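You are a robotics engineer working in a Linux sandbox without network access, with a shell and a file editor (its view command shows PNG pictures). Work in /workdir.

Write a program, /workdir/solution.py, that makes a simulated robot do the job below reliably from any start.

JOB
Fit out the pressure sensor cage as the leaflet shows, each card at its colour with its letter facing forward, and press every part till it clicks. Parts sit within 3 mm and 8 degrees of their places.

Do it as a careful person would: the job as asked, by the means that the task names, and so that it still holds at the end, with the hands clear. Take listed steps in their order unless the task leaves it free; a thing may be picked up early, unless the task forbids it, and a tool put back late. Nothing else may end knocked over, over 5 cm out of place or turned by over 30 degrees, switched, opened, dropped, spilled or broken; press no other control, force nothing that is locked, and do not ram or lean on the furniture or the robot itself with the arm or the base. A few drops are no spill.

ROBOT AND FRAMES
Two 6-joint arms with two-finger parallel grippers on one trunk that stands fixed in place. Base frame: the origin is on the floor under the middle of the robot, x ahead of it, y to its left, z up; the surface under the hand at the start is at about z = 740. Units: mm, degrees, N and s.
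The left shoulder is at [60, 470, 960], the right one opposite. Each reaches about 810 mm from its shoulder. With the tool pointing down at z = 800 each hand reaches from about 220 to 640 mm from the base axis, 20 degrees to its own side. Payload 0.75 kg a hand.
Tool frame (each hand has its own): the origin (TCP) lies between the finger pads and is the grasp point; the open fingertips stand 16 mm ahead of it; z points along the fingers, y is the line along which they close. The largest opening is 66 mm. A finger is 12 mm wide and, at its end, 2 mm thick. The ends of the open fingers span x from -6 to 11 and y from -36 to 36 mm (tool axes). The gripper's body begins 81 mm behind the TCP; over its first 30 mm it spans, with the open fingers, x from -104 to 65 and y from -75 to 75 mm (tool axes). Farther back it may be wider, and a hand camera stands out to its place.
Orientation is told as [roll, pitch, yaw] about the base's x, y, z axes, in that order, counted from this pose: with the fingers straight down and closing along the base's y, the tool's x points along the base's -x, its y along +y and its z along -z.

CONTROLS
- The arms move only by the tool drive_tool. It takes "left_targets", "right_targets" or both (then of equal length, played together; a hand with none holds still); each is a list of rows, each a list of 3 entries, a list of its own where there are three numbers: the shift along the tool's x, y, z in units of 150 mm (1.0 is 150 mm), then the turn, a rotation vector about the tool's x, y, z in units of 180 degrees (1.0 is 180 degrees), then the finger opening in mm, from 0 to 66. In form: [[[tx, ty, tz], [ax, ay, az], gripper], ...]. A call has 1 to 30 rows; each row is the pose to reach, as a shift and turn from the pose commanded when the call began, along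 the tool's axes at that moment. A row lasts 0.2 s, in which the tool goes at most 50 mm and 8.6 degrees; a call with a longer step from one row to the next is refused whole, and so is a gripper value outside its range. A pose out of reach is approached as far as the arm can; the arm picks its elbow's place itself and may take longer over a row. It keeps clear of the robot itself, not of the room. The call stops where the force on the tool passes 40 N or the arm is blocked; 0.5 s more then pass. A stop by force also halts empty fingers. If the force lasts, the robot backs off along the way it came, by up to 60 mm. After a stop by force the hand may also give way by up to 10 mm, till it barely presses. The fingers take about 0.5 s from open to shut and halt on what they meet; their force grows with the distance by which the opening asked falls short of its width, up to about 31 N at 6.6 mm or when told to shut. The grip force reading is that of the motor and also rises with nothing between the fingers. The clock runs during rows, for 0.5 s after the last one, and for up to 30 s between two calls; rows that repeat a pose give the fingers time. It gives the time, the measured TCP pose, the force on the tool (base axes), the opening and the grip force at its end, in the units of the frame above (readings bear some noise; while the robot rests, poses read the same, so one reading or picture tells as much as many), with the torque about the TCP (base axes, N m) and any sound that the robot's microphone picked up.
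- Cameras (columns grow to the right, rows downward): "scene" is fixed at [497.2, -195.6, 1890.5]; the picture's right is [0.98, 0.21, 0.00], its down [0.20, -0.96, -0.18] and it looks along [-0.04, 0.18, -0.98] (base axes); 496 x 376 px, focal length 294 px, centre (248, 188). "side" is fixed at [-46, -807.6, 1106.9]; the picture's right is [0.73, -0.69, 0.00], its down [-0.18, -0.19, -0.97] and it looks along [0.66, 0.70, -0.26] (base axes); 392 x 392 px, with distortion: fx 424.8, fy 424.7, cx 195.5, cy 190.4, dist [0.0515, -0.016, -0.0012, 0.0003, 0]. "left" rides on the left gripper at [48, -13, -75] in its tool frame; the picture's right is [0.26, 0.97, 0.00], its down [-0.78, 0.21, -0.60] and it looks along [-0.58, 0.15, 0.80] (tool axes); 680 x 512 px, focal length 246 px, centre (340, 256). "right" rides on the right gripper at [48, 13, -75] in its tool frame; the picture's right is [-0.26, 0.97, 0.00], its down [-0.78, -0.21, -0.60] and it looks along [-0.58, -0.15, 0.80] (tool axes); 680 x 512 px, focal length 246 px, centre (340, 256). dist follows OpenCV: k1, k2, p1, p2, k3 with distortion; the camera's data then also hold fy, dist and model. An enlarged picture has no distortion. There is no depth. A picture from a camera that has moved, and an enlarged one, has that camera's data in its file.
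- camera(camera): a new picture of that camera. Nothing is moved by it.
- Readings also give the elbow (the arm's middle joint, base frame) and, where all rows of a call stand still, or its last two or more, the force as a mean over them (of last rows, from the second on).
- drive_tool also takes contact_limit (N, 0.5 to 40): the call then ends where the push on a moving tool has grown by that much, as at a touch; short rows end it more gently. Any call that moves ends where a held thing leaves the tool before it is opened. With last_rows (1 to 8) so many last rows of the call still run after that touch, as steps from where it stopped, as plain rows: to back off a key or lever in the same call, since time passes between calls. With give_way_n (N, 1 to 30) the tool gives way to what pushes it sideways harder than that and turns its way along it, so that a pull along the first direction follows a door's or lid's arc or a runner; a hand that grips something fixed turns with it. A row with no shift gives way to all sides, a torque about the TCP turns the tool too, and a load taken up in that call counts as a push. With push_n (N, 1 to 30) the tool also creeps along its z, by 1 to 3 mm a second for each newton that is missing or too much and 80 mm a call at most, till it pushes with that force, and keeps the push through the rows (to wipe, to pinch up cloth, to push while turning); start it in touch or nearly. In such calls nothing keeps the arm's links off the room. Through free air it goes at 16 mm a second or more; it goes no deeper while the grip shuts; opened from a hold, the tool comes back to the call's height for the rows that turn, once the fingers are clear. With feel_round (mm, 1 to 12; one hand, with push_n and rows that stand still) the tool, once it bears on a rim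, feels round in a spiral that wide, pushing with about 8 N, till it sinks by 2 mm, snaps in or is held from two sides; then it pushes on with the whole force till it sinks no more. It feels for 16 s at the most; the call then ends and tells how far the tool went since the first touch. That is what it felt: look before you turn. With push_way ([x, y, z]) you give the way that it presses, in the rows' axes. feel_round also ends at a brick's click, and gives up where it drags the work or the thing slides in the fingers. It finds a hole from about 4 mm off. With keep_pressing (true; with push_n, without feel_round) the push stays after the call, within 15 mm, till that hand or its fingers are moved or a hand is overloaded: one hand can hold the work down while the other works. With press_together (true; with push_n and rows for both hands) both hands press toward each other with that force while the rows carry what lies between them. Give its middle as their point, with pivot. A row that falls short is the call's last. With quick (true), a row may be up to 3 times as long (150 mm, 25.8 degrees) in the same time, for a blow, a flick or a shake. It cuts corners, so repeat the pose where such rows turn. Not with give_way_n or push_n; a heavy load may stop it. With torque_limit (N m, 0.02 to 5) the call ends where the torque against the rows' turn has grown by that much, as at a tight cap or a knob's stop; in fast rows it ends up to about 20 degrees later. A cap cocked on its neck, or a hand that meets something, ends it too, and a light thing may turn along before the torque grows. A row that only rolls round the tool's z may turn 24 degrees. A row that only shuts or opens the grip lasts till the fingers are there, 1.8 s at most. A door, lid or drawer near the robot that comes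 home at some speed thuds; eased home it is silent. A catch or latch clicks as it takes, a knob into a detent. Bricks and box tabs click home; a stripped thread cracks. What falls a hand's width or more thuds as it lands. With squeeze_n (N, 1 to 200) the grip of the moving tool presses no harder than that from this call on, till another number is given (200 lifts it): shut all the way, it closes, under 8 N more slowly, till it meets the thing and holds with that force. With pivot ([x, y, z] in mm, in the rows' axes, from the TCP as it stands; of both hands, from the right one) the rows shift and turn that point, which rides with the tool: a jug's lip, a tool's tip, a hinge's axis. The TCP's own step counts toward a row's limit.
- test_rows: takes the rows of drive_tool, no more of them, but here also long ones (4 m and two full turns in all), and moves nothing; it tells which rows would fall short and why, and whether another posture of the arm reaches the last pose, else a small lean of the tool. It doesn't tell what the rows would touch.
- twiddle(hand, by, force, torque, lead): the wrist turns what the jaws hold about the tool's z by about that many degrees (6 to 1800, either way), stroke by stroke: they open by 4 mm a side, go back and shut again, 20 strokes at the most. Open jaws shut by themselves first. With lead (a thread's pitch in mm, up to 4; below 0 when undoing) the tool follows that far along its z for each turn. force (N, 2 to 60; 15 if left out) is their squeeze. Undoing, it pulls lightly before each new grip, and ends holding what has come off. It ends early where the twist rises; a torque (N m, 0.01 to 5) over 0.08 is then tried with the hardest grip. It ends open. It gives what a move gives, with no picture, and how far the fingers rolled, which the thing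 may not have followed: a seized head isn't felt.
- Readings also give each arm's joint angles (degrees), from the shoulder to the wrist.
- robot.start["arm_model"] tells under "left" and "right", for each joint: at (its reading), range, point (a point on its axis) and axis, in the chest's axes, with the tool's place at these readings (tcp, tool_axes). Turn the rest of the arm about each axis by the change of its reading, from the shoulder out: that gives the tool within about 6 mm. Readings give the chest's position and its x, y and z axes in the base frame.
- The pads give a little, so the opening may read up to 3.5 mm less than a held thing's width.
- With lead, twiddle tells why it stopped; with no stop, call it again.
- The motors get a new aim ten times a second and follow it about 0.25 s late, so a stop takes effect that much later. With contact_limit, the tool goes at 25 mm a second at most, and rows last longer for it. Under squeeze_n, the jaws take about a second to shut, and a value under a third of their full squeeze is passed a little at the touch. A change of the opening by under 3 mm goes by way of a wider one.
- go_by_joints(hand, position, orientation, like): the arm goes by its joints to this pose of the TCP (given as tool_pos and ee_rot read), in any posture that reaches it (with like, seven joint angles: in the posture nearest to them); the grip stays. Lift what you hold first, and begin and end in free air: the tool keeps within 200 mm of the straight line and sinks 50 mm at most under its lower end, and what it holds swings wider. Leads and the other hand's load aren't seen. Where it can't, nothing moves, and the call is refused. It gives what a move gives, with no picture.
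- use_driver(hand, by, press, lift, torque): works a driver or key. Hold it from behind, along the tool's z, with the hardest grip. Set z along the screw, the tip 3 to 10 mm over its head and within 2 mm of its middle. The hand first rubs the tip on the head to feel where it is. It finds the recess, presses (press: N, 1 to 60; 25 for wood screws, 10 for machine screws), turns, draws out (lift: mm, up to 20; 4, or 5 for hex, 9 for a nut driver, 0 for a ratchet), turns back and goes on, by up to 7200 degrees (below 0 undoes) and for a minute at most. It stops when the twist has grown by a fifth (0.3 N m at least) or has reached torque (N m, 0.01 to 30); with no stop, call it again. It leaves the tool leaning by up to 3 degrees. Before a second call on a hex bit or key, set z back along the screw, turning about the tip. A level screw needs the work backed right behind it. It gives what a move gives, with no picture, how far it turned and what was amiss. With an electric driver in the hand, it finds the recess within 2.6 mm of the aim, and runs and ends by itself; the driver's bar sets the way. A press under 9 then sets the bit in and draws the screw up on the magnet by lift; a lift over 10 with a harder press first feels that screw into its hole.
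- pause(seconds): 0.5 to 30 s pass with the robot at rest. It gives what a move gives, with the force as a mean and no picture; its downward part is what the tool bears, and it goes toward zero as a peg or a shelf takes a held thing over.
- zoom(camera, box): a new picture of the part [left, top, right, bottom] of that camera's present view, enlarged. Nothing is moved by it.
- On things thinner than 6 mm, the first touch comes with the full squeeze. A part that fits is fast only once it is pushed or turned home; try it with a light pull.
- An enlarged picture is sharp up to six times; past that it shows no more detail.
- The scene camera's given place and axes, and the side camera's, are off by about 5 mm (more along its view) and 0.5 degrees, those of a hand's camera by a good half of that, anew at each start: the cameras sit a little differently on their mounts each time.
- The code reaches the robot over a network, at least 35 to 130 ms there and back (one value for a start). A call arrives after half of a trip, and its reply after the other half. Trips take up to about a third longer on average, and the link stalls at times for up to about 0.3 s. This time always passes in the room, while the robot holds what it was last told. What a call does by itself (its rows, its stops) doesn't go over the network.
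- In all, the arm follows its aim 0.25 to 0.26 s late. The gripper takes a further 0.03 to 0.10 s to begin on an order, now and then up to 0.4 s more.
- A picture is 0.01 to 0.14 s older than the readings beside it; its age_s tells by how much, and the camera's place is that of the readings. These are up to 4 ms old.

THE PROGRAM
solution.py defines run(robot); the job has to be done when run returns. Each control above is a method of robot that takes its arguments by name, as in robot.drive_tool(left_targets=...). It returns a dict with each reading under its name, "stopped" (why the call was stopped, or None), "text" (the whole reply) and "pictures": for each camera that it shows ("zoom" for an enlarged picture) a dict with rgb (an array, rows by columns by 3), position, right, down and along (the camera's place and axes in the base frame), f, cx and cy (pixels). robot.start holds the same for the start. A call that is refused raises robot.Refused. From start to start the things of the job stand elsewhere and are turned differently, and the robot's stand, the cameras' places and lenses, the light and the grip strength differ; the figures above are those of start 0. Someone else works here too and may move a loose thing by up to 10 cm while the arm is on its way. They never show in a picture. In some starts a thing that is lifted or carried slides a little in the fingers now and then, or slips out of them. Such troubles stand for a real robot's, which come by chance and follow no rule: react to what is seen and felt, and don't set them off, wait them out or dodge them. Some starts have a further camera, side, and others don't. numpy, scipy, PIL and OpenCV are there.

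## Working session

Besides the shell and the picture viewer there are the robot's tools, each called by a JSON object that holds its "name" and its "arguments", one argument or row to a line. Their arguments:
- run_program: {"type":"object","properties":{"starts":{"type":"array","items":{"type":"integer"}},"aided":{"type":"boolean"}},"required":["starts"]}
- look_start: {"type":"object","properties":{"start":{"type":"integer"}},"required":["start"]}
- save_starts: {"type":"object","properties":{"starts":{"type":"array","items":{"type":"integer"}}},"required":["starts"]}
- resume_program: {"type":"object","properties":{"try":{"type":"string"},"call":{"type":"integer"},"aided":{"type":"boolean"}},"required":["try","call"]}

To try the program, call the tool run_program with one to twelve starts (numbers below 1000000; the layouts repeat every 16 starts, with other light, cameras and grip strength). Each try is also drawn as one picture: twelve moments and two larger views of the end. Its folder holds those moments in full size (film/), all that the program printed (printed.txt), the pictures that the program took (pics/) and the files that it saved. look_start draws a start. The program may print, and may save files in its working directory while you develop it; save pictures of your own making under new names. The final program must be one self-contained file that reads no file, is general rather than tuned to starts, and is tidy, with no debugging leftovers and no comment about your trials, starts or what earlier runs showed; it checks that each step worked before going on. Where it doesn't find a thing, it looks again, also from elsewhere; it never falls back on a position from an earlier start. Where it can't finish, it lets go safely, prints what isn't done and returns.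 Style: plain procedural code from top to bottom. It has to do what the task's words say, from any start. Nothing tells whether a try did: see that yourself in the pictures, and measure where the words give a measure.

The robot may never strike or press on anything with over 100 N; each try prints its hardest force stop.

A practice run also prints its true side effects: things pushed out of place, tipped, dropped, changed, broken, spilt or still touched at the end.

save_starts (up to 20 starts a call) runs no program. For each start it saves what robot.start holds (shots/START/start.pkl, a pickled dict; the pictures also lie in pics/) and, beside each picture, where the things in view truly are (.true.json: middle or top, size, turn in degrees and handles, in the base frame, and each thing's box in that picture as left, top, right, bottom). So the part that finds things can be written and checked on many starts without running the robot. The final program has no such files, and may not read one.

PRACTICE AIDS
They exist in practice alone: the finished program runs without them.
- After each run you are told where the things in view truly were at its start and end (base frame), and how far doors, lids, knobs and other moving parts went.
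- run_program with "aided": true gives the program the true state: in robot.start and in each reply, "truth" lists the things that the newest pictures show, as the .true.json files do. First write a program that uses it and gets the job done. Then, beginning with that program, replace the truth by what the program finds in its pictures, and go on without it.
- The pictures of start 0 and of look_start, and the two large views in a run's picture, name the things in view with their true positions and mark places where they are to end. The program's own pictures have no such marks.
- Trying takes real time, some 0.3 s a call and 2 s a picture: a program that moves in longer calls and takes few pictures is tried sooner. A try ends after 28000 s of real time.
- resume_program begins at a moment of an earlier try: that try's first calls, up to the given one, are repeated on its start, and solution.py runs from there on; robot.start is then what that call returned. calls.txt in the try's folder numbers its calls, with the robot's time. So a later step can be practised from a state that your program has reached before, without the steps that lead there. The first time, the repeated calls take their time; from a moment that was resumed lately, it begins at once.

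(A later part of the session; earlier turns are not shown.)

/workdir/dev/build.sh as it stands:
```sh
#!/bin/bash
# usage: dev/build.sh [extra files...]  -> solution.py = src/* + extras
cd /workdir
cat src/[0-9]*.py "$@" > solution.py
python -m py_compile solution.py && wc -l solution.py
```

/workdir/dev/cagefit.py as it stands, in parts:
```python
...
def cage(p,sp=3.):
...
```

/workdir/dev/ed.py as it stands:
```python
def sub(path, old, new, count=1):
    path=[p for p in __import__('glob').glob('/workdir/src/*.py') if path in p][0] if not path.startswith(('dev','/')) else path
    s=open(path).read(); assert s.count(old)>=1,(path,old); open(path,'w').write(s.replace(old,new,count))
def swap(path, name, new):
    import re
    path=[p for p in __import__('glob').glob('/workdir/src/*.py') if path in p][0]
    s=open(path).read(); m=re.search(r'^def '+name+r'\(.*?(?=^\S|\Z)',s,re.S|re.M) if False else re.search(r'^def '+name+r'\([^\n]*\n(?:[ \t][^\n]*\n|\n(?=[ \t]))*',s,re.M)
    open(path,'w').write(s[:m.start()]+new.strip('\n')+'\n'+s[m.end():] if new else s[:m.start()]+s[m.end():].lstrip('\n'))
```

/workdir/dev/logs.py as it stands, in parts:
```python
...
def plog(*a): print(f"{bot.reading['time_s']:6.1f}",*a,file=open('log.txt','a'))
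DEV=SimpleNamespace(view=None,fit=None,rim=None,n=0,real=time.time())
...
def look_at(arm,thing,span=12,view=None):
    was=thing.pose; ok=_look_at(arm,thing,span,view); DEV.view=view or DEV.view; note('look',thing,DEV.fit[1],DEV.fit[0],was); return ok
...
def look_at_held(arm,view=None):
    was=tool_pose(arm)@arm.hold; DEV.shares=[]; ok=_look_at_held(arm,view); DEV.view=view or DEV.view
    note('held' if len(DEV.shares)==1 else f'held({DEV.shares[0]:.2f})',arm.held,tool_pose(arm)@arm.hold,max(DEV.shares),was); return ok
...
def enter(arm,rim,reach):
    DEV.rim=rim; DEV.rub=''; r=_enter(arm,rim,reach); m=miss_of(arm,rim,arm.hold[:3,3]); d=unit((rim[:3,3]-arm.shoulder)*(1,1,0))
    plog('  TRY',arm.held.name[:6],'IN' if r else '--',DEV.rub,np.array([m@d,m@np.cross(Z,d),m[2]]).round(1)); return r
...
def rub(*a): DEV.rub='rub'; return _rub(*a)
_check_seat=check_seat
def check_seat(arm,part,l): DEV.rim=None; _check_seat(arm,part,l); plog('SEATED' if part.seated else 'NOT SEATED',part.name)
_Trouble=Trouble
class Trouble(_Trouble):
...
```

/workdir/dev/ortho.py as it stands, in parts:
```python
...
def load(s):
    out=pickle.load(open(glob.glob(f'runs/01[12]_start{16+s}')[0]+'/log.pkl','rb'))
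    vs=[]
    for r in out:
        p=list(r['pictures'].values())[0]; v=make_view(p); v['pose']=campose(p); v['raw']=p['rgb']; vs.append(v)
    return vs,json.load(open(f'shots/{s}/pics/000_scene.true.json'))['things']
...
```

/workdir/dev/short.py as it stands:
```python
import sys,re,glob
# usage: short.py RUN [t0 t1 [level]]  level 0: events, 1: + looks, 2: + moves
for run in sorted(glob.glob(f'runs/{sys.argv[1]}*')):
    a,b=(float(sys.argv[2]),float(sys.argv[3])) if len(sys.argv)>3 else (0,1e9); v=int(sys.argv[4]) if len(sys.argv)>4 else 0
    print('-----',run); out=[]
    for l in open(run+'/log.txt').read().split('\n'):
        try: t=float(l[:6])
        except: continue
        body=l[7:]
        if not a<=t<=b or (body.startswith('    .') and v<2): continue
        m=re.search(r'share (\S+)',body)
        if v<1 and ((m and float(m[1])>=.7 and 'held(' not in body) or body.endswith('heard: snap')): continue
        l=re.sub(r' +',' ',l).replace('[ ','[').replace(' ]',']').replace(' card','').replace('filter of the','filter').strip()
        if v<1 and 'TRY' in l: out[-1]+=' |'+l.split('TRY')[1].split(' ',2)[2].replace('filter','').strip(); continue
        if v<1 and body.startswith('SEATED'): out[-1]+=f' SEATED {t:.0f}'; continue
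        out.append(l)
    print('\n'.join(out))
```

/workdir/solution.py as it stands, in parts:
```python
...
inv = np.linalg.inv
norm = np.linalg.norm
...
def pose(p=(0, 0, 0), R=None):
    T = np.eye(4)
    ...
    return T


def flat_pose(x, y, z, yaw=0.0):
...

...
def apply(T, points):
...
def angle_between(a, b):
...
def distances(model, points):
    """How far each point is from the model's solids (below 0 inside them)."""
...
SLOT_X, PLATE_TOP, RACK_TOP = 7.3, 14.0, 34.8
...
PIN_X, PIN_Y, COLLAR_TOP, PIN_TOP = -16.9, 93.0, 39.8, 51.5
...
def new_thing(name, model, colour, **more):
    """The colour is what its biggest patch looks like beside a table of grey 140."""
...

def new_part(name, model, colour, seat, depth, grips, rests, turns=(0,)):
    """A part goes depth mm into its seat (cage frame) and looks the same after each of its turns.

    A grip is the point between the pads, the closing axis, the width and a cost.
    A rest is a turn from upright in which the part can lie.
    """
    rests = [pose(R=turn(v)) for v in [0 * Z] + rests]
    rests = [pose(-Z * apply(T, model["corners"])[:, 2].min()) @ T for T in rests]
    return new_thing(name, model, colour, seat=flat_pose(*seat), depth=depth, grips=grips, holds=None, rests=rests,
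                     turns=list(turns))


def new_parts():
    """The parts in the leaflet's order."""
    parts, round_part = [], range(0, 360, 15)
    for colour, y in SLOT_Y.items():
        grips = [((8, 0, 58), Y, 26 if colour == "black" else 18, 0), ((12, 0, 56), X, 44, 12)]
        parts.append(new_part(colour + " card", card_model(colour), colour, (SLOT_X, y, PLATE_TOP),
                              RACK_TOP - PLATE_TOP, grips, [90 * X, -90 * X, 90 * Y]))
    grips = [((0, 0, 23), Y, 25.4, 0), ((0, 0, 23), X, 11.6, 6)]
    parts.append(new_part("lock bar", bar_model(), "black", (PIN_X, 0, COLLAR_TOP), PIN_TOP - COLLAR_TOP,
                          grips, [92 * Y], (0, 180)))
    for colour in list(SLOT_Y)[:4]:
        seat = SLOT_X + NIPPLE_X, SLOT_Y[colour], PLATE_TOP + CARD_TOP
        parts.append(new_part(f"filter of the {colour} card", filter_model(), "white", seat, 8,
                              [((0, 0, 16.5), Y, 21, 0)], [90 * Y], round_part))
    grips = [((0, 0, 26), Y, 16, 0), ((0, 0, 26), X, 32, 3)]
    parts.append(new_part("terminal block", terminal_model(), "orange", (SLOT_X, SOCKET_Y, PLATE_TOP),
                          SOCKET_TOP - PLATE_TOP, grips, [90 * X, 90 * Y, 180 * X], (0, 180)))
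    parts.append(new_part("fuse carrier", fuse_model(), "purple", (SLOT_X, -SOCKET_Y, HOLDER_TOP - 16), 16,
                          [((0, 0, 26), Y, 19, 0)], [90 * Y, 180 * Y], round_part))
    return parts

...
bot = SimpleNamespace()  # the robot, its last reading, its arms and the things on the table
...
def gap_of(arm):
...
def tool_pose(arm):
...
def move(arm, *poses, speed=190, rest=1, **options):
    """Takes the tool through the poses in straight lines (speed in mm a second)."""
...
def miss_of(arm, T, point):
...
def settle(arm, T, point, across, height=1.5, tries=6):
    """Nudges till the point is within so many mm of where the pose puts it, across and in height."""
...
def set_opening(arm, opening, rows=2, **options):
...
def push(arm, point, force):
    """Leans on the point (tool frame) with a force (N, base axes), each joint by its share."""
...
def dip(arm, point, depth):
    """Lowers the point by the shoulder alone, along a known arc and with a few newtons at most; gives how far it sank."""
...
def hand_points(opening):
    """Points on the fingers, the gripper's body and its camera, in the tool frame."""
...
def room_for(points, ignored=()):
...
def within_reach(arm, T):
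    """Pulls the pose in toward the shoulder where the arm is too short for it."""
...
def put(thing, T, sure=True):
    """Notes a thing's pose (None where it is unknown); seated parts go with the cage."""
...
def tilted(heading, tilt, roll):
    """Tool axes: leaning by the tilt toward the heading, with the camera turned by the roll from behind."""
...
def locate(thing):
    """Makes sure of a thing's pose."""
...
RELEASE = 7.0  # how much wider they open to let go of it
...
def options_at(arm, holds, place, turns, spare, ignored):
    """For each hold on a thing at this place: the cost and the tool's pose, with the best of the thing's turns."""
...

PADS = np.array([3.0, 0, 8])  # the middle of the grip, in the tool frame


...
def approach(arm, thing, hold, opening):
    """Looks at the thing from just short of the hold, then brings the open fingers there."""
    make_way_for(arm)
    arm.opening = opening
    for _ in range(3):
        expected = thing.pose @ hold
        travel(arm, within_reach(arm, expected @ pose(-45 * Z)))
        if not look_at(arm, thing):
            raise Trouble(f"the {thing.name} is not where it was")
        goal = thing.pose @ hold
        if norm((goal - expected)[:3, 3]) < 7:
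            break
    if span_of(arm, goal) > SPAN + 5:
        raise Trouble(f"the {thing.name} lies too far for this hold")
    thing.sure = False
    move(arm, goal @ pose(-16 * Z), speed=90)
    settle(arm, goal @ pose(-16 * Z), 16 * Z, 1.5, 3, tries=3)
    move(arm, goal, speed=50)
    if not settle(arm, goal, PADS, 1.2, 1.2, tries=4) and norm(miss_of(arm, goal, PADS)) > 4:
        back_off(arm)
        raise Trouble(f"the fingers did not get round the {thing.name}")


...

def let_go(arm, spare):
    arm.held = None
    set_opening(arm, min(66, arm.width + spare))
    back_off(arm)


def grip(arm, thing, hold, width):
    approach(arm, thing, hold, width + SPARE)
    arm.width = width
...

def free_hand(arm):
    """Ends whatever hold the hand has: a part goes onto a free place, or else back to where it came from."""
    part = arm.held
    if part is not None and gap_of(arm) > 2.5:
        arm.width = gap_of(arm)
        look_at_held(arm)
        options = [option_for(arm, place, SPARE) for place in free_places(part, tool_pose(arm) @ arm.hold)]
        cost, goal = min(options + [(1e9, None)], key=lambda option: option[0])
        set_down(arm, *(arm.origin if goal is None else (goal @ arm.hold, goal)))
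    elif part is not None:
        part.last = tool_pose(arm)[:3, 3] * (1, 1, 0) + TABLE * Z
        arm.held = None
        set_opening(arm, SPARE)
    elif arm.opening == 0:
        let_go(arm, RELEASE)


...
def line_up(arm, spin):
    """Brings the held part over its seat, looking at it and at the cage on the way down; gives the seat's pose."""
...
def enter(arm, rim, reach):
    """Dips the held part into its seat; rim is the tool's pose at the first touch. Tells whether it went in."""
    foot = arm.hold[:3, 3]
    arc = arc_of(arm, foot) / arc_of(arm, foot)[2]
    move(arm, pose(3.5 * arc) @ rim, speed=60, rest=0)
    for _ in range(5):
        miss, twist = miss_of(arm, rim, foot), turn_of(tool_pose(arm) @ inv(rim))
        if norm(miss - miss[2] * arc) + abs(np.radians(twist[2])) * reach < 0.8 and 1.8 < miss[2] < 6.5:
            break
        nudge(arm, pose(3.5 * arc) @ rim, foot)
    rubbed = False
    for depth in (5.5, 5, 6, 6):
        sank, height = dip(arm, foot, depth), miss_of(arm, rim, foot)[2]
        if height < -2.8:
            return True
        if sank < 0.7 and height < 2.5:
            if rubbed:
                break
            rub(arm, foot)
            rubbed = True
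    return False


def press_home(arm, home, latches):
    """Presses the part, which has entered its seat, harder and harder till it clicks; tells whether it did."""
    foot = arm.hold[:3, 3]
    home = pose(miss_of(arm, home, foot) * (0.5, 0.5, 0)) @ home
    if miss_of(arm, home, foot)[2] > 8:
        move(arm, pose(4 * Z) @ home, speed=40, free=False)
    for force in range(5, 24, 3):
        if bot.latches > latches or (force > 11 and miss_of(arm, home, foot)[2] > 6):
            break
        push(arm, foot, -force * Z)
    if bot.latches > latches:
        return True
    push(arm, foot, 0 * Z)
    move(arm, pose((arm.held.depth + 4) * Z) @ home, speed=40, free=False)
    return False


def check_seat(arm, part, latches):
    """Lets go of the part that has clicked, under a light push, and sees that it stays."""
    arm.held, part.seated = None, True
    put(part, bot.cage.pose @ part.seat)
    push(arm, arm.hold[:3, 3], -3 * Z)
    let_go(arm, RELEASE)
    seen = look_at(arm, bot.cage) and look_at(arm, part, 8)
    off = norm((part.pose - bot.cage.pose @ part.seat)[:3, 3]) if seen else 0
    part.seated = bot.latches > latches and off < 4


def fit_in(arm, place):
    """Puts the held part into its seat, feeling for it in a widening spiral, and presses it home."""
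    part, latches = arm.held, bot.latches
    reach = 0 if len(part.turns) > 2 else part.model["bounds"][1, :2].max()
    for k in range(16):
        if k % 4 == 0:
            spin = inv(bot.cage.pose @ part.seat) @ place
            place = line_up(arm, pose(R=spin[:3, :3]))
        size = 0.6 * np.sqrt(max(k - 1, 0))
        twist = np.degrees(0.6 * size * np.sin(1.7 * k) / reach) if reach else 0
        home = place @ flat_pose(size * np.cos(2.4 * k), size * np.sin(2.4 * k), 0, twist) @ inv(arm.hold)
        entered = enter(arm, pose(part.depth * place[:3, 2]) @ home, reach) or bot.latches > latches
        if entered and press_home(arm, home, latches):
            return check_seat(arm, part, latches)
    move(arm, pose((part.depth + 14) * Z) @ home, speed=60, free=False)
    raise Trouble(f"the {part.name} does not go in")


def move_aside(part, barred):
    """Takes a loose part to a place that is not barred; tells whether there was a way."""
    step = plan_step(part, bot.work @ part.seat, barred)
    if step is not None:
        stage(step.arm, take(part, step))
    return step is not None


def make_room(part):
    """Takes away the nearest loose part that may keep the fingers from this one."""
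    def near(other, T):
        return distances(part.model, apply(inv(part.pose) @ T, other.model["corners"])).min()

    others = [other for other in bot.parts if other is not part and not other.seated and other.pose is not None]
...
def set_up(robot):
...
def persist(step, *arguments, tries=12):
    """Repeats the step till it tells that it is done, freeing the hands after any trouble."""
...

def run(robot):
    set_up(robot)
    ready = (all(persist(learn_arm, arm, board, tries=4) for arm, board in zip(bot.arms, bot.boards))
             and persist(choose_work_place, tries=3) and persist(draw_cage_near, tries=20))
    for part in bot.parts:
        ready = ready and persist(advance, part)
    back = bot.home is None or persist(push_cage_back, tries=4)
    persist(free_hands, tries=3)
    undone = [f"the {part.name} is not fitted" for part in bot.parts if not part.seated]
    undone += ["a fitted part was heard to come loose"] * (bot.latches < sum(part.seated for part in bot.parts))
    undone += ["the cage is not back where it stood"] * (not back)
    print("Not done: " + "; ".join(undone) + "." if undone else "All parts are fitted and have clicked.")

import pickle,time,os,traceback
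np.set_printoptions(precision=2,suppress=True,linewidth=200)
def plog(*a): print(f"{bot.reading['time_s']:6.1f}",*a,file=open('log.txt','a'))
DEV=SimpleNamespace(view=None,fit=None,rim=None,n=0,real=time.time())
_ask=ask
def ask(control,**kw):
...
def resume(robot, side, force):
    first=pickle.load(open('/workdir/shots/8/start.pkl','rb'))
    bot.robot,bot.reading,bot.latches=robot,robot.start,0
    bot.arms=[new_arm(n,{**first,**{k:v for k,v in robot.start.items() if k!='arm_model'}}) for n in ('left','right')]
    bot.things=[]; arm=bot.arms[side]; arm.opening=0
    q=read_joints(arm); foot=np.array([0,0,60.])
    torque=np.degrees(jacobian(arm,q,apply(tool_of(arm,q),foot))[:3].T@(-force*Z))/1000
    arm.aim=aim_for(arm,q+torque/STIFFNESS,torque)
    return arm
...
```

```bash
cd /workdir
python dev/short.py 018 | cut -c1-330 | grep -v "heard: pop" | grep -v "NOT SEATED lock" | grep -E "==|TROUBLE|SEATED|-----" | sed -E 's/ \([0-9]+s, real [0-9]+\)//; s/\[[^]]*\]//g; s/ cost [0-9]+//; s/  +/ /g' | cut -c1-170; for s in 3 8; do grep -B2 -A1 "heard: snap" runs/018_start$s/log.txt | tail -9 | cut -c1-130 | sed 's/  */ /g'; done
```

```text
----- runs/018_start3
105.1 == red left final True w 18 tilts 0 0 to |ca IN rub |ca IN SEATED 153
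155.9 == yellow left final True w 18 tilts 0 0 to |IN SEATED 184
188.5 == green left final True w 18 tilts 0 0 to 
282.6 #32 held(0.75) green share 0.75 moved at up 1.0 |-- rub |-- rub |-- rub |-- rub |IN rub |-- rub |IN rub SEATED 372
376.0 == blue left final True w 18 tilts 1 0 to |c IN SEATED 405
408.6 == black left final True w 26 tilts 5 5 to 
424.0 #52 held(0.77) black share 0.85 moved at up 1.0 |IN SEATED 444
450.6 == lock bar right final True w 25.4 tilts 4 5 to |b IN SEATED 488
497.5 == filter red right final True w 21 tilts 24 25 to |-- rub |-- rub |-- rub |IN SEATED 550
556.8 == filter yellow right final False w 21 tilts 46 45 to 
587.5 == filter yellow left final True w 21 tilts 10 11 to |IN rub SEATED 630
636.2 == filter green right final True w 21 tilts 11 10 to |-- rub |-- rub |IN rub SEATED 682
685.5 == filter blue right final True w 21 tilts 30 60 to |-- rub |-- |-- rub |-- |-- rub |IN 
757.4 NOT SEATED filter blue
757.4 == filter blue left final True w 21 tilts 2 1 to 
798.4 == terminal block right final False w 16 tilts 10 10 to 
824.4 == terminal block left final True w 32 tilts 10 10 to 
846.3 #117 held(0.79) terminal block share 0.85 moved at up 1.0 |-- rub |IN SEATED 871
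879.9 == fuse carrier right final True w 19 tilts 26 25 to |c IN rub SEATED 920
----- runs/018_start8
107.4 == red left final True w 18 tilts 0 0 to |ca IN |ca -- rub |ca -- rub |ca -- rub |ca IN SEATED 183
186.1 == yellow left final True w 18 tilts 0 0 to |IN SEATED 219
223.0 == green left final True w 18 tilts 0 0 to |-- |-- rub |IN SEATED 274
277.6 == blue left final True w 18 tilts 0 0 to |c IN rub |c IN SEATED 325
328.9 == black left final False w 26 tilts 19 20 to 
358.7 == black left final True w 44 tilts 5 5 to 
381.6 #47 held(0.73) black share 0.73 moved at up 1.0 |IN rub |IN SEATED 417
424.6 == lock bar right final False w 25.4 tilts 36 40 to 
457.4 == lock bar right final True w 25.4 tilts 10 10 to |b IN 
488.1 == lock bar right final True w 25.4 tilts 11 10 to |b IN rub 
520.4 == lock bar right final True w 25.4 tilts 11 11 to |b IN rub 
548.2 == lock bar right final True w 25.4 tilts 11 10 to |b IN rub 
576.3 == lock bar left final True w 25.4 tilts 11 11 to 
618.9 == lock bar right final True w 25.4 tilts 13 15 to 
659.9 == lock bar left final True w 25.4 tilts 11 11 to 
699.6 == lock bar right final True w 25.4 tilts 10 10 to |b IN rub SEATED 745
754.3 == filter red right final True w 21 tilts 21 20 to |IN rub SEATED 783
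787.3 == filter yellow right final True w 21 tilts 16 15 to |-- rub |IN rub SEATED 829
849.4 == filter green right final True w 21 tilts 11 10 to |IN rub SEATED 882
904.5 == filter blue right final True w 21 tilts 11 10 to |IN SEATED 936
938.7 == terminal block right final False w 16 tilts 10 10 to 
969.0 == terminal block left final True w 32 tilts 5 5 to |IN SEATED 1003
1011.8 == fuse carrier right final True w 19 tilts 1 1 to 
1030.8 #160 held(0.70) fuse carrier share 0.71 moved at up 1.0 |c IN SEATED 1045
 865.5 . l push/press_home 2 [333.3 164.9 792.1] F [ 3.2 -3.8 4.4] w 30.7 miss [-1.86 0.19 -6.89 0.04]
 866.4 . l push/press_home 2 [333.3 165.3 789.7] F [ 4.6 -5.8 3.9] w 30.7 miss [-2.1 0.5 -9.3 0.03]
 866.4 ! drive_tool heard: snap
 867.4 . l push/press_home 2 [333.9 164.6 788.6] F [ 3.1 -5.3 10.9] w 30.7 miss [ -0.97 0.5 -10.39 0.08]
--
 914.9 . r push/press_home 2 [338. -71.3 796.6] F [2.2 6.1 5.4] w 17.5 miss [ 1.54 -0.14 -9.8 -0.02]
 915.9 . r push/press_home 2 [337.9 -71.2 794.6] F [3.7 6.2 8.2] w 17.5 miss [ 1.57 -0.01 -11.79 -0.05]
 915.9 ! drive_tool heard: snap
 916.8 . r push/press_home 2 [337.9 -71.8 790.7] F [4.3 9.3 8.4] w 17.5 miss [ 0.81 -0.27 -15.76 -0.18]
 996.9 . l push/press_home 2 [333.4 156.5 794.4] F [ 1.6 -2.1 2.8] w 30.7 miss [-1.34 -0. -6.53 -0.15]
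 997.9 . l push/press_home 2 [333.5 156.6 791.1] F [ 2.8 -5.5 3.5] w 30.7 miss [-1.34 0.22 -9.83 -0.16]
 997.9 ! drive_tool heard: snap
 998.9 . l push/press_home 2 [334.3 155.8 789.7] F [ 2. -4.6 13. ] w 30.7 miss [ -0.04 0.27 -11.25 -0.15]
--
1039.8 . r push/press_home 2 [333.5 -79.2 794.7] F [0.4 0.3 5.9] w 17.0 miss [ 1.4 0.87 -11.47 0.44]
1040.8 . r push/press_home 2 [333.3 -79.5 792.6] F [1.5 2.4 8.8] w 17.0 miss [ 1.23 0.82 -13.56 0.44]
1040.8 ! drive_tool heard: snap
1041.8 . r push/press_home 2 [333.4 -79.8 789.7] F [ 2.4 3. 11.3] w 17.0 miss [ 1.1 0.58 -16.45 0.33]
```

```bash
cd /workdir && cat > /tmp/e1.py <<'E'
import sys; sys.path.insert(0,'dev')
from ed import sub,swap
sub('40_','''def new_part(name, model, colour, seat, depth, grips, rests, turns=(0,)):
    """A part goes depth mm into its seat (cage frame) and looks the same after each of its turns.
''','''def new_part(name, model, colour, seat, depth, force, grips, rests, turns=(0,)):
    """A part goes depth mm into its seat (cage frame) under that force, and looks the same after each of its turns.
''')
sub('40_','''    return new_thing(name, model, colour, seat=flat_pose(*seat), depth=depth, grips=grips, holds=None, rests=rests,
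                     turns=list(turns))''','''    return new_thing(name, model, colour, seat=flat_pose(*seat), depth=depth, force=force, grips=grips, holds=None,
                     rests=rests, turns=list(turns))''')
sub('40_','RACK_TOP - PLATE_TOP, grips','RACK_TOP - PLATE_TOP, 24, grips')
sub('40_','PIN_TOP - COLLAR_TOP,\n','PIN_TOP - COLLAR_TOP, 22,\n')
sub('40_','"white", seat, 8,','"white", seat, 8, 13,')
sub('40_','SOCKET_TOP - PLATE_TOP, grips','SOCKET_TOP - PLATE_TOP, 17, grips')
sub('40_','HOLDER_TOP - 16), 16,','HOLDER_TOP - 16), 16, 19,')

swap('80_','back_off','''
def back_off(arm, start=None):
    move(arm, within_reach(arm, (tool_pose(arm) if start is None else start) @ pose(-45 * Z)), speed=100)
''')
swap('80_','let_go','''
def let_go(arm, spare):
    """Opens the fingers by at least so much, and more where there is room, and draws them back."""
    T, part, arm.held = tool_pose(arm), arm.held, None
    roomy = [more for more in (14, 10) if room_for(apply(T, hand_points(round(arm.width + more))), [part]) > 4]
    set_opening(arm, min(66, arm.width + max(roomy + [spare])))
    back_off(arm, T)
''')
sub('80_','''def free_hand(arm):
    """Ends whatever hold the hand has: a part goes onto a free place, or else back to where it came from."""
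    part = arm.held
    if part is not None and gap_of(arm) > 2.5:''','''def fitted():
    return [part for part in bot.parts if part.seated]


def leave_in_seat(arm):
    part = arm.held
    put(part, None if bot.cage.pose is None else bot.cage.pose @ part.seat)
    part.seated = True
    push(arm, arm.hold[:3, 3], -1.5 * Z)
    let_go(arm, RELEASE)


def free_hand(arm):
    """Ends whatever hold the hand has: a part that has not clicked goes onto a free place, or back where it was."""
    part = arm.held
    if part is not None and bot.latches > len(fitted()):
        arm.width = gap_of(arm)
        leave_in_seat(arm)
    elif part is not None and gap_of(arm) > 2.5:''')

sub('85_','''    for depth in (5.5, 5, 6, 6):
        sank, height = dip(arm, foot, depth), miss_of(arm, rim, foot)[2]
        if height < -2.8:
            return True
        if sank < 0.7 and height < 2.5:
            if rubbed:
                break
            rub(arm, foot)
            rubbed = True
    return False
''','''    for depth in (5.5, 5, 6, 6, 6):
        sank, height = dip(arm, foot, depth), miss_of(arm, rim, foot)[2]
        stalled = sank < 0.7 and height < 2.5
        if height < -2.8 or (stalled and rubbed):
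            break
        if stalled:
            rub(arm, foot)
            rubbed = True
    return miss_of(arm, rim, foot)[2] < -2.8
''')
swap('85_','press_home','''
def press_home(arm, home, latches):
    """Eases the part down to its latch, then gives it firm pushes, as it latches deepest at speed."""
    foot = arm.hold[:3, 3]
    if miss_of(arm, home, foot)[2] > 9:
        move(arm, pose(miss_of(arm, home, foot) * (0.5, 0.5, 0) + 5.5 * Z) @ home, speed=40, free=False)
    for force in (7, 11):
        if miss_of(arm, home, foot)[2] > 9.5 and bot.latches == latches:
            push(arm, foot, -force * Z)
    for more in (0, 4):
        if miss_of(arm, home, foot)[2] < 9.5 and bot.latches == latches:
            push(arm, foot, -(arm.held.force + more) * Z)


def stands_in_seat(part, T):
    seen = inv(bot.cage.pose @ part.seat) @ T
    return norm(seen[:2, 3]) < 3 and seen[2, 3] < min(9, part.depth - 3) and angle_between(seen[:3, 2], Z) < 8


def lift_out(arm, home):
    foot = arm.hold[:3, 3]
    push(arm, foot, 0 * Z)
    for more in (8, 16, 26):
        if miss_of(arm, home, foot)[2] < arm.held.depth + 3:
            move(arm, pose((arm.held.depth + more) * Z) @ home, speed=50, free=False)


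def thumb(part, force):
    """Presses on the top of a part in its seat with the shut fingertips, which leaves it free to settle."""
    axis = np.outer(np.arange(0, 80, 0.2), Z)
    top = axis[distances(part.model, axis) < 0][-1]
    holds = np.array([pose(top + 3 * Z, tilted(heading, tilt, 0)) @ pose(-TIPS)
                      for heading in range(0, 360, 30) for tilt in range(0, 45, 10)])
    locate(bot.cage)
    place = bot.cage.pose @ part.seat
    costs = [options_at(arm, (holds, [3] * len(holds), None), place, [0], 0, [part])[0] for arm in bot.arms]
    side, k = np.unravel_index(np.argmin(costs), np.shape(costs))
    if np.isfinite(costs[side][k]):
        arm = bot.arms[side]
        approach(arm, part, holds[k], 3)
        above = tool_pose(arm)
        push(arm, TIPS, -force * Z)
        push(arm, TIPS, 0 * Z)
        back_off(arm, above)
''')
swap('85_','check_seat','''
def finish_seat(arm, latches):
    """Lets go of the part in its seat; where no click is heard to hold, presses it with the fingertips."""
    part, clicked = arm.held, bot.latches > latches
    leave_in_seat(arm)
    if bot.latches <= latches:
        part.seated = clicked or (look_at(arm, part, 8) and stands_in_seat(part, part.pose))
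    for more in (0, 4, 8):
        if part.seated and bot.latches <= latches:
            thumb(part, part.force + more)
    part.seated = bot.latches > latches
''')
swap('85_','fit_in','''
def fit_in(arm, place):
    """Puts the held part into its seat, feeling for it in a widening spiral, and presses it home."""
    part, latches, next_look = arm.held, bot.latches, 0
    reach = 0 if len(part.turns) > 2 else part.model["bounds"][1, :2].max()
    for k in range(16):
        if k >= next_look:
            place, next_look = line_up(arm, pose(R=(inv(bot.cage.pose @ part.seat) @ place)[:3, :3])), k + 4
        size = 0.6 * np.sqrt(max(k - 1, 0))
        twist = np.degrees(0.6 * size * np.sin(1.7 * k) / reach) if reach else 0
        home = place @ flat_pose(size * np.cos(2.4 * k), size * np.sin(2.4 * k), 0, twist) @ inv(arm.hold)
        entered = enter(arm, pose(part.depth * place[:3, 2]) @ home, reach)
        if entered:
            press_home(arm, home, latches)
        if bot.latches > latches or (entered and look_at_held(arm) and look_at(arm, bot.cage)
                                     and stands_in_seat(part, tool_pose(arm) @ arm.hold)):
            return finish_seat(arm, latches)
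        if entered or miss_of(arm, home, arm.hold[:3, 3])[2] > part.depth + 2.5 or k == 15:
            lift_out(arm, home)
            next_look = 0
    raise Trouble(f"the {part.name} does not go in")


def secure():
    """Presses the fitted parts again, the lock bar first, while a latch is known to have let go."""
    for part in sorted(fitted()[::-1], key=lambda part: part.name != "lock bar"):
        for more in (0, 4) if part.name == "lock bar" else (0,):
            if bot.latches < len(fitted()):
                thumb(part, part.force + more)
    return True
''')
sub('80_','''PADS = np.array([3.0, 0, 8])  # the middle of the grip, in the tool frame
''','''PADS, TIPS = np.array([(3.0, 0, 8), (3.0, 0, 16)])  # the middles of the grip and of the fingertips, in the tool frame
''')
swap('90_','run','''
def run(robot):
    set_up(robot)
    ready = (all(persist(learn_arm, arm, board, tries=4) for arm, board in zip(bot.arms, bot.boards))
             and persist(choose_work_place, tries=3) and persist(draw_cage_near, tries=20))
    for part in bot.parts:
        ready = ready and persist(advance, part)
    persist(secure, tries=2)
    back = bot.home is None or persist(push_cage_back, tries=4)
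    persist(secure, tries=2)
    persist(free_hands, tries=3)
    undone = [f"the {part.name} is not fitted" for part in bot.parts if not part.seated]
    if bot.latches < len(fitted()):
        undone.append("a fitted part was heard to come loose")
    if not back:
        undone.append("the cage is not back where it stood")
    print("Not done: " + "; ".join(undone) + "." if undone else "All parts are fitted and have clicked.")
''')
sub('dev/logs.py','''_check_seat=check_seat
def check_seat(arm,part,l): DEV.rim=None; _check_seat(arm,part,l); plog('SEATED' if part.seated else 'NOT SEATED',part.name)''','''_finish_seat=finish_seat
def finish_seat(arm,l): part=arm.held; DEV.rim=None; _finish_seat(arm,l); plog('SEATED' if part.seated else 'NOT SEATED',part.name)
_thumb=thumb
def thumb(part,f): n=bot.latches; _thumb(part,f); plog('THUMB',part.name,f,bot.latches-n)
_lift_out=lift_out
def lift_out(*a): plog('  LIFT OUT'); _lift_out(*a)''')
E
python /tmp/e1.py && dev/build.sh dev/logs.py && python -m pyflakes solution.py 2>/dev/null | head; cat src/30_vision.py; cat dev/lib.py dev/plantest.py
```

```text
1904 solution.py

# ---------------------------------------------------------------- fitting models to pictures
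# A view is a picture with its lens; poses of things are given in the camera's frame here.


def make_view(picture):
    rgb = cv2.GaussianBlur(picture["rgb"].astype(np.float32), (0, 0), 0.8)
    return {"rgb": rgb, "f": picture["f"], "c": np.array([picture["cx"], picture["cy"]]) - 0.5}


def project(view, points):
    return view["c"] + view["f"] * points[..., :2] / np.maximum(points[..., 2:], 1.0)


def visible_edges(view, model, T, others=()):
    """Edge samples of the model at T that show in the view: points (model frame), pixels, normals, hues, weights."""
    points, out, hue, weight = outline(model, inv(T)[:3, 3])
    in_camera = apply(T, points)
    pixels = project(view, in_camera)
    normals = unit(project(view, apply(T, points + 0.01 * out)) - pixels)
    height, width = view["rgb"].shape[:2]
    seen = np.all((pixels > 4) & (pixels < (width - 5, height - 5)), 1) & (in_camera[:, 2] > 15)
    for other, place in others:
        back = inv(place)
        nearer = in_camera[seen] - 0.5 * unit(in_camera[seen])
        seen[seen] = ~hidden_by(other, apply(back, nearer), back[:3, 3])
    return points[seen], pixels[seen], normals[seen], hue[seen], weight[seen]


def edge_peaks(view, pixels, normals, hue, reach):
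    """Offsets (pixels, along the normals) and strengths (0 to 1) of the edges near each sample."""
    steps = np.arange(-reach - 2, reach + 3, dtype=np.float32)
    profile = 0
    for side in (-1.3, 0, 1.3):
        at = pixels[:, None] + steps[:, None] * normals[:, None] + side * (normals[:, None, ::-1] * (1, -1))
        profile = profile + cv2.remap(view["rgb"], at.astype(np.float32), None, cv2.INTER_LINEAR,
                                      borderMode=cv2.BORDER_REPLICATE) / 3
    outer, inner = profile[:, 2:], profile[:, :-2]
    change = (inner - outer) / (0.5 * (inner + outer) + 25)
    tinted = norm(hue, axis=1)[:, None] > 0
    strength = np.where(tinted, 1.5 * np.einsum("nlc,nc->nl", change, hue), norm(change, axis=2) / 1.7)
    sharp = norm(inner - outer, axis=2)
    before, middle, after = sharp[:, :-2], sharp[:, 1:-1], sharp[:, 2:]
    peak = (middle >= before) & (middle > after)
    offsets = steps[2:-2] + np.where(peak, 0.5 * (before - after) / np.minimum(before - 2 * middle + after, -1e-6), 0)
    strength = np.maximum(strength[:, 1:-1] - 0.008, 0) * peak
    return offsets, strength / (strength + 0.06)


def pixel_jacobian(view, T, points, normals):
    """How each sample moves along its normal for a small shift and turn in the model's frame."""
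    p = apply(T, points)
    along = view["f"] / p[:, 2:] * np.c_[normals, -np.sum(normals * p[:, :2], 1) / p[:, 2]] @ T[:3, :3]
    return np.c_[along, np.radians(np.cross(points, along))]


def fit_pose(views, model, T, prior, spread, reach, others=()):
    """Pulls the model's edges onto the pictures' edges, from reach (mm) away at the most.

    The pose is held near the prior by its covariance (spread). Gives the pose, the information
    matrix of the pictures alone, the share of edges that were found and their number.
    """
    stiffness = inv(spread)
    information, share, count = np.zeros((6, 6)), 0.0, 0
    for stage in (1.0, 0.45, 0.2, 0.0):
        samples = []
        for view in views:
            points, pixels, normals, hue, weight = visible_edges(view, model, T, others)
            if len(points) > 5:
                scale = view["f"] / np.median(apply(T, points)[:, 2])
                finest = max(0.8, 0.16 * scale)
                width = max(finest, 0.5 * stage * reach * scale)
                peaks = edge_peaks(view, pixels, normals, hue, int(2.5 * width) + 2)
                samples.append((view, points, pixels, normals, weight, peaks, width, finest, scale))
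        if not samples:
            return T, np.zeros((6, 6)), 0.0, 0
        for shrink in (1.0, 1.0, 0.8, 0.65, 0.5):
            information, pull, found, total, count = np.zeros((6, 6)), np.zeros(6), 0.0, 0.0, 0
            for view, points, pixels, normals, weight, (offsets, strength), width, finest, scale in samples:
                now = np.sum((project(view, apply(T, points)) - pixels) * normals, 1)
                sigma = max(finest, width * shrink)
                gaps = offsets - now[:, None]
                likely = strength * np.exp(-0.5 * (gaps / sigma) ** 2)
                mass = likely.sum(1)
                gap = np.sum(likely * gaps, 1) / (mass + 1e-9)
                trust = weight * mass / (mass + 0.25) / (6 * max(sigma, 0.25 * scale) ** 2)
                J = pixel_jacobian(view, T, points, normals)
                information += J.T @ (trust[:, None] * J)
                pull += J.T @ (trust * gap)
                found += weight @ np.minimum(likely.max(1) / 0.3, 1)
                total += weight.sum()
                count += len(points)
            share = found / total
            step = np.linalg.solve(information + stiffness, pull - stiffness @ to_six(inv(prior) @ T))
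            T = T @ from_six(step)
    return T, information, share, count


def response_maps(view, hues, shrink):
    """Edge strength for each hue and each of 16 directions, on a reduced picture."""
    small = cv2.resize(view["rgb"], None, fx=1 / shrink, fy=1 / shrink, interpolation=cv2.INTER_AREA)
    logs = np.log(small + 25)
    gx, gy = (cv2.Sobel(logs, cv2.CV_32F, *d, scale=0.25) for d in ((1, 0), (0, 1)))
    maps = {}
    for key, hue in enumerate(hues):
        a, b = (1.5 * g @ hue.astype(np.float32) if hue.any() else g.mean(2) for g in (gx, gy))
        size = np.hypot(a, b) + 1e-6
        for k in range(16):
            along = -(a * np.float32(np.cos(k * np.pi / 8)) + b * np.float32(np.sin(k * np.pi / 8))) / size
            along = np.maximum(along, 0) if hue.any() else np.abs(along)
            value = along ** 6 * size / (size + 0.08)
            maps[key, k] = cv2.GaussianBlur(cv2.dilate(value, np.ones((2, 2), np.uint8)), (3, 3), 0.7)
    return maps


def search_pose(view, model, guesses, span, others=(), grain=1.0, best=1):
    """Slides each guess across the picture by up to span (mm); gives the best (score, pose) pairs."""
    centre = model["rows"][:, :3].mean(0)
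    scale = view["f"] / max(apply(guesses[0], centre)[2], 20)
    shrink = max(1.0, grain * scale)
    reach = int(span * scale / shrink) + 1
    hues = np.unique(np.vstack([PLAIN, model["rows"][:, 13:16]]), axis=0)
    maps = {key: np.pad(m, reach + 1, constant_values=0.1) for key, m in response_maps(view, hues, shrink).items()}
    away = np.hypot(*np.mgrid[-reach:reach + 1, -reach:reach + 1]) / reach
    results = []
    for T in guesses:
        _, pixels, normals, hue, weight = visible_edges(view, model, T, others)
        if len(pixels) < 8:
            continue
        chosen = slice(None, None, len(pixels) // 400 + 1)
        cells = ((pixels[chosen] + 0.5) / shrink).astype(int) + 1
        bins = np.round(np.arctan2(normals[chosen, 1], normals[chosen, 0]) * 8 / np.pi).astype(int) % 16
        keys = np.argmin(norm(hue[chosen, None] - hues, axis=2), 1)
        score = np.zeros(away.shape, np.float32)
        for (u, v), k, key, w in zip(cells, bins, keys, weight[chosen]):
            score += np.float32(w) * maps[key, k][v:v + 2 * reach + 1, u:u + 2 * reach + 1]
        score *= (1 - 0.1 * away ** 2) / weight[chosen].sum()
        row, column = np.unravel_index(score.argmax(), score.shape)
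        middle = apply(T, centre)
        moved = middle + np.array([column - reach, row - reach, 0]) * shrink * middle[2] / view["f"]
        results.append((float(score.max()), pose(moved - middle) @ T))
    return sorted(results, key=lambda pair: -pair[0])[:best]

import glob,json,pickle,os,sys,time
_here=os.path.dirname(os.path.abspath(__file__))
for _f in sorted(glob.glob(_here+'/../src/[0-9]*.py')): exec(compile(open(_f).read(),_f,'exec'))
from PIL import Image
np.set_printoptions(precision=2,suppress=True,linewidth=170)
def loadpic(f):
    d=json.load(open(f[:-4]+'.json')); d={k:(np.array(v) if isinstance(v,list) else v) for k,v in d.items()}
    d['rgb']=np.array(Image.open(f).convert('RGB')); return d
def campose(p):
    R=Rotation.from_matrix(np.stack([p['right'],p['down'],p['along']],1)).as_matrix(); return pose(p['position'],R)
def rpy(r): return Rotation.from_euler('xyz',r,degrees=True).as_matrix()@DOWN
def draw(view,items,others=(),s=1,gamma=.7):
    im=(255*(view['rgb']/255)**gamma).astype(np.uint8)
    im=cv2.resize(im,None,fx=s,fy=s,interpolation=cv2.INTER_CUBIC)
    for k,(m,T) in enumerate(items):
        _,px,n,hue,w=visible_edges(view,m,T,[o for j,o in enumerate(items) if j!=k]+list(others))
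        for (u,v),hh in zip((px+.5)*s-.5,hue):
            cv2.circle(im,(int(round(u*16)),int(round(v*16))),14,(255,0,255) if hh.any() else (0,255,0),-1,cv2.LINE_AA,4)
    return im
def sheet(ims,out='dev/m.png',cols=3,scale=1):
    h=max(i.shape[0] for i in ims); w=max(i.shape[1] for i in ims)
    W=Image.new('RGB',(w*min(cols,len(ims)),h*((len(ims)+cols-1)//cols)))
    for k,i in enumerate(ims): W.paste(Image.fromarray(i),(k%cols*w,k//cols*h))
    W.resize((int(W.width*scale),int(W.height*scale)),Image.LANCZOS).save(out)
def shots(run):
    out=[]
    for tag,r,p,c in pickle.load(open(f'{run}/log.pkl','rb')):
        if 'left_tool_pos' in r: last=r
        if tag=='cam': hand=list(p)[0]
        if p: out.append(dict(file=f"{run}/pics/{r['files'][0]}",hand=hand,kind=list(p)[0],r=last,cmd=c[hand] if hand in c else None,truth=r.get('truth')))
    return out
import sys; sys.path.insert(0,'dev')
from lib import *
def setup(s):
    st=pickle.load(open(f'shots/{s}/start.pkl','rb')); bot.reading=st
    bot.arms=[new_arm(h,st) for h in('left','right')]
    tr=json.load(open(f'shots/{s}/pics/000_scene.true.json'))['things']
    def P(t): return flat_pose(*t['centre'][:2],t['foot_top_z'][0],t['yaw']+90)
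    bot.cage=new_thing('cage',cage_model()); bot.cage.pose=flat_pose(310,0,740)
    parts=new_parts(); bot.things=[bot.cage]+parts
    for t in tr:
        if t['name']=='parts board': b=new_thing('board',board_model(np.sign(t['centre'][1]))); b.pose=P(t); bot.things.append(b)
        elif t['name']!='sensor cage':
            key=t['name'].split()[0].replace('line','filter'); p=[p for p in parts if p.name.startswith(key) and p.pose is None][0]; p.pose=P(t)
            if t['tilt']>45: p.pose=flat_pose(*t['centre'][:2],t['foot_top_z'][0],t['yaw'])@p.rests[1]
    return parts
for s in map(int,sys.argv[1:]):
    parts=setup(s); print('layout',s)
    for p in parts:
        t=time.time(); p.holds=holds_on(p.model,p.grips); t1=time.time()-t
        for k in range(4):
            t=time.time(); st=plan_step(p,bot.cage.pose@p.seat)
            if st is None: print(p.name,'NONE',p.pose[:3,3]); break
            print(f"{p.name[:22]:22s} {len(p.holds[0])} {t1:.1f} {time.time()-t:.1f}s {st.arm.name[0]} cost {st.cost:.0f} w{st.width} ",p.pose[:3,3].round(),'tilt',angle_between(st.start[:3,2],-Z).round(),angle_between(st.end[:3,2],-Z).round(),'roll',joints_of(st.arm,st.start)[5].round(),joints_of(st.arm,st.end)[5].round(),'z',st.hold[2,3].round())
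            p.pose=st.end@inv(st.hold)
            if st.final: break
        p.pose=bot.cage.pose@p.seat
```

```bash
cd /workdir && grep -c "def thumb" solution.py && cat > dev/mock.py <<'E'
import sys; sys.path.insert(0,'dev')
from lib import *
import pickle
st=pickle.load(open('shots/8/start.pkl','rb'))
set_up(SimpleNamespace(start=st))
for p in bot.parts: p.seated=True
put(bot.cage,flat_pose(float(sys.argv[1]),30,740,0))
def approach(arm,part,hold,o):
    T=part.pose@hold; print(part.name,arm.name,'tilt',angle_between(T[:3,2],-Z).round(),'close',T[:3,1].round(1),'tips',apply(inv(part.pose)@T,TIPS).round(1),'room',room_for(apply(T,hand_points(3)),[part]).round(1))
push=back_off=lambda *a:None
for p in bot.parts:
    t=time.time(); thumb(p,20); 
print(time.time()-t)
E
python dev/mock.py 325; python dev/mock.py 583
```

```text
2Traceback (most recent call last):
  File "/workdir/dev/../src/50_arm.py", line 20, in ask
    reply = getattr(bot.robot, control)(**arguments)
            ~~~~~~~^^^^^^^^^^^^^^^^^^^^
AttributeError: 'types.SimpleNamespace' object has no attribute 'drive_tool'

During handling of the above exception, another exception occurred:

Traceback (most recent call last):
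  File "/workdir/dev/mock.py", line 12, in <module>
    t=time.time(); thumb(p,20);
                   ~~~~~^^^^^^
  File "/workdir/dev/../src/85_fit.py", line 99, in thumb
    approach(arm, part, holds[k], 3)
    ~~~~~~~~^^^^^^^^^^^^^^^^^^^^^^^^
  File "/workdir/dev/../src/80_handle.py", line 41, in approach
    make_way_for(arm)
    ~~~~~~~~~~~~^^^^^
  File "/workdir/dev/../src/55_room.py", line 78, in make_way_for
    travel(arm, home, rest=0)
    ~~~~~~^^^^^^^^^^^^^^^^^^^
  File "/workdir/dev/../src/55_room.py", line 70, in travel
    return move(arm, *[end for end, low in zip(ends, lowest) if level > low], T, **options)
  File "/workdir/dev/../src/50_arm.py", line 170, in move
    return drive(arm, aims + aims[-1:] * rest, **options)
  File "/workdir/dev/../src/50_arm.py", line 131, in drive
    bot.reading = ask("drive_tool", **{arm.name + "_targets": rows}, **options)
                  ~~~^^^^^^^^^^^^^^^^^^^^^^^^^^^^^^^^^^^^^^^^^^^^^^^^^^^^^^^^^^
  File "/workdir/dev/../src/50_arm.py", line 21, in ask
    except bot.robot.Refused as refusal:
           ^^^^^^^^^^^^^^^^^
AttributeError: 'types.SimpleNamespace' object has no attribute 'Refused'
Traceback (most recent call last):
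  File "/workdir/dev/../src/50_arm.py", line 20, in ask
    reply = getattr(bot.robot, control)(**arguments)
            ~~~~~~~^^^^^^^^^^^^^^^^^^^^
AttributeError: 'types.SimpleNamespace' object has no attribute 'drive_tool'

During handling of the above exception, another exception occurred:

Traceback (most recent call last):
  File "/workdir/dev/mock.py", line 12, in <module>
    t=time.time(); thumb(p,20);
                   ~~~~~^^^^^^
  File "/workdir/dev/../src/85_fit.py", line 99, in thumb
    approach(arm, part, holds[k], 3)
    ~~~~~~~~^^^^^^^^^^^^^^^^^^^^^^^^
  File "/workdir/dev/../src/80_handle.py", line 41, in approach
    make_way_for(arm)
    ~~~~~~~~~~~~^^^^^
  File "/workdir/dev/../src/55_room.py", line 78, in make_way_for
    travel(arm, home, rest=0)
    ~~~~~~^^^^^^^^^^^^^^^^^^^
  File "/workdir/dev/../src/55_room.py", line 70, in travel
    return move(arm, *[end for end, low in zip(ends, lowest) if level > low], T, **options)
  File "/workdir/dev/../src/50_arm.py", line 170, in move
    return drive(arm, aims + aims[-1:] * rest, **options)
  File "/workdir/dev/../src/50_arm.py", line 131, in drive
    bot.reading = ask("drive_tool", **{arm.name + "_targets": rows}, **options)
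                  ~~~^^^^^^^^^^^^^^^^^^^^^^^^^^^^^^^^^^^^^^^^^^^^^^^^^^^^^^^^^^
  File "/workdir/dev/../src/50_arm.py", line 21, in ask
    except bot.robot.Refused as refusal:
           ^^^^^^^^^^^^^^^^^
AttributeError: 'types.SimpleNamespace' object has no attribute 'Refused'
```

```bash
cd /workdir && sed -i "s/^from lib import \*/exec(open('dev\/lib.py').read())/" dev/mock.py && python dev/mock.py 325 2>&1 | tail -14; python dev/mock.py 583 2>&1 | tail -12
```

```text
black card right tilt 0.0 close [-0.9  0.5  0. ] tips [-0.   0.  68.8] room 14.9
lock bar right tilt 0.0 close [-1.  0.  0.] tips [-0.   0.  36.4] room 8.3
filter of the red card left tilt 0.0 close [0.9 0.5 0. ] tips [-0.   0.  36.2] room 21.7
filter of the yellow card left tilt 0.0 close [0.9 0.5 0. ] tips [-0.   0.  36.2] room 21.3
filter of the green card left tilt 0.0 close [0.9 0.5 0. ] tips [-0.   0.  36.2] room 21.4
filter of the blue card right tilt 0.0 close [-0.9  0.5  0. ] tips [-0.   0.  36.2] room 21.7
terminal block left tilt 0.0 close [0.9 0.5 0. ] tips [-0.   0.  38.6] room 17.1
fuse carrier right tilt 0.0 close [-0.9  0.5  0. ] tips [-0.   0.  36.8] room 17.3
0.09308314323425293
black card right tilt 40.0 close [-0.5  0.9  0. ] tips [ 0.   0.  68.8] room 23.0
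lock bar left tilt 30.0 close [0.5 0.9 0. ] tips [ 0.  -0.  36.4] room 8.3
filter of the red card left tilt 30.0 close [0.5 0.9 0. ] tips [ 0.  -0.  36.2] room 24.3
filter of the yellow card left tilt 30.0 close [0.5 0.9 0. ] tips [ 0.  -0.  36.2] room 19.6
filter of the green card left tilt 40.0 close [0.5 0.9 0. ] tips [ 0.   0.  36.2] room 18.1
filter of the blue card left tilt 40.0 close [0.5 0.9 0. ] tips [ 0.   0.  36.2] room 18.1
terminal block left tilt 20.0 close [0.5 0.9 0. ] tips [-0.  -0.  38.6] room 18.3
fuse carrier right tilt 30.0 close [-0.5  0.9  0. ] tips [ 0.  -0.  36.8] room 17.6
0.014230728149414062
```

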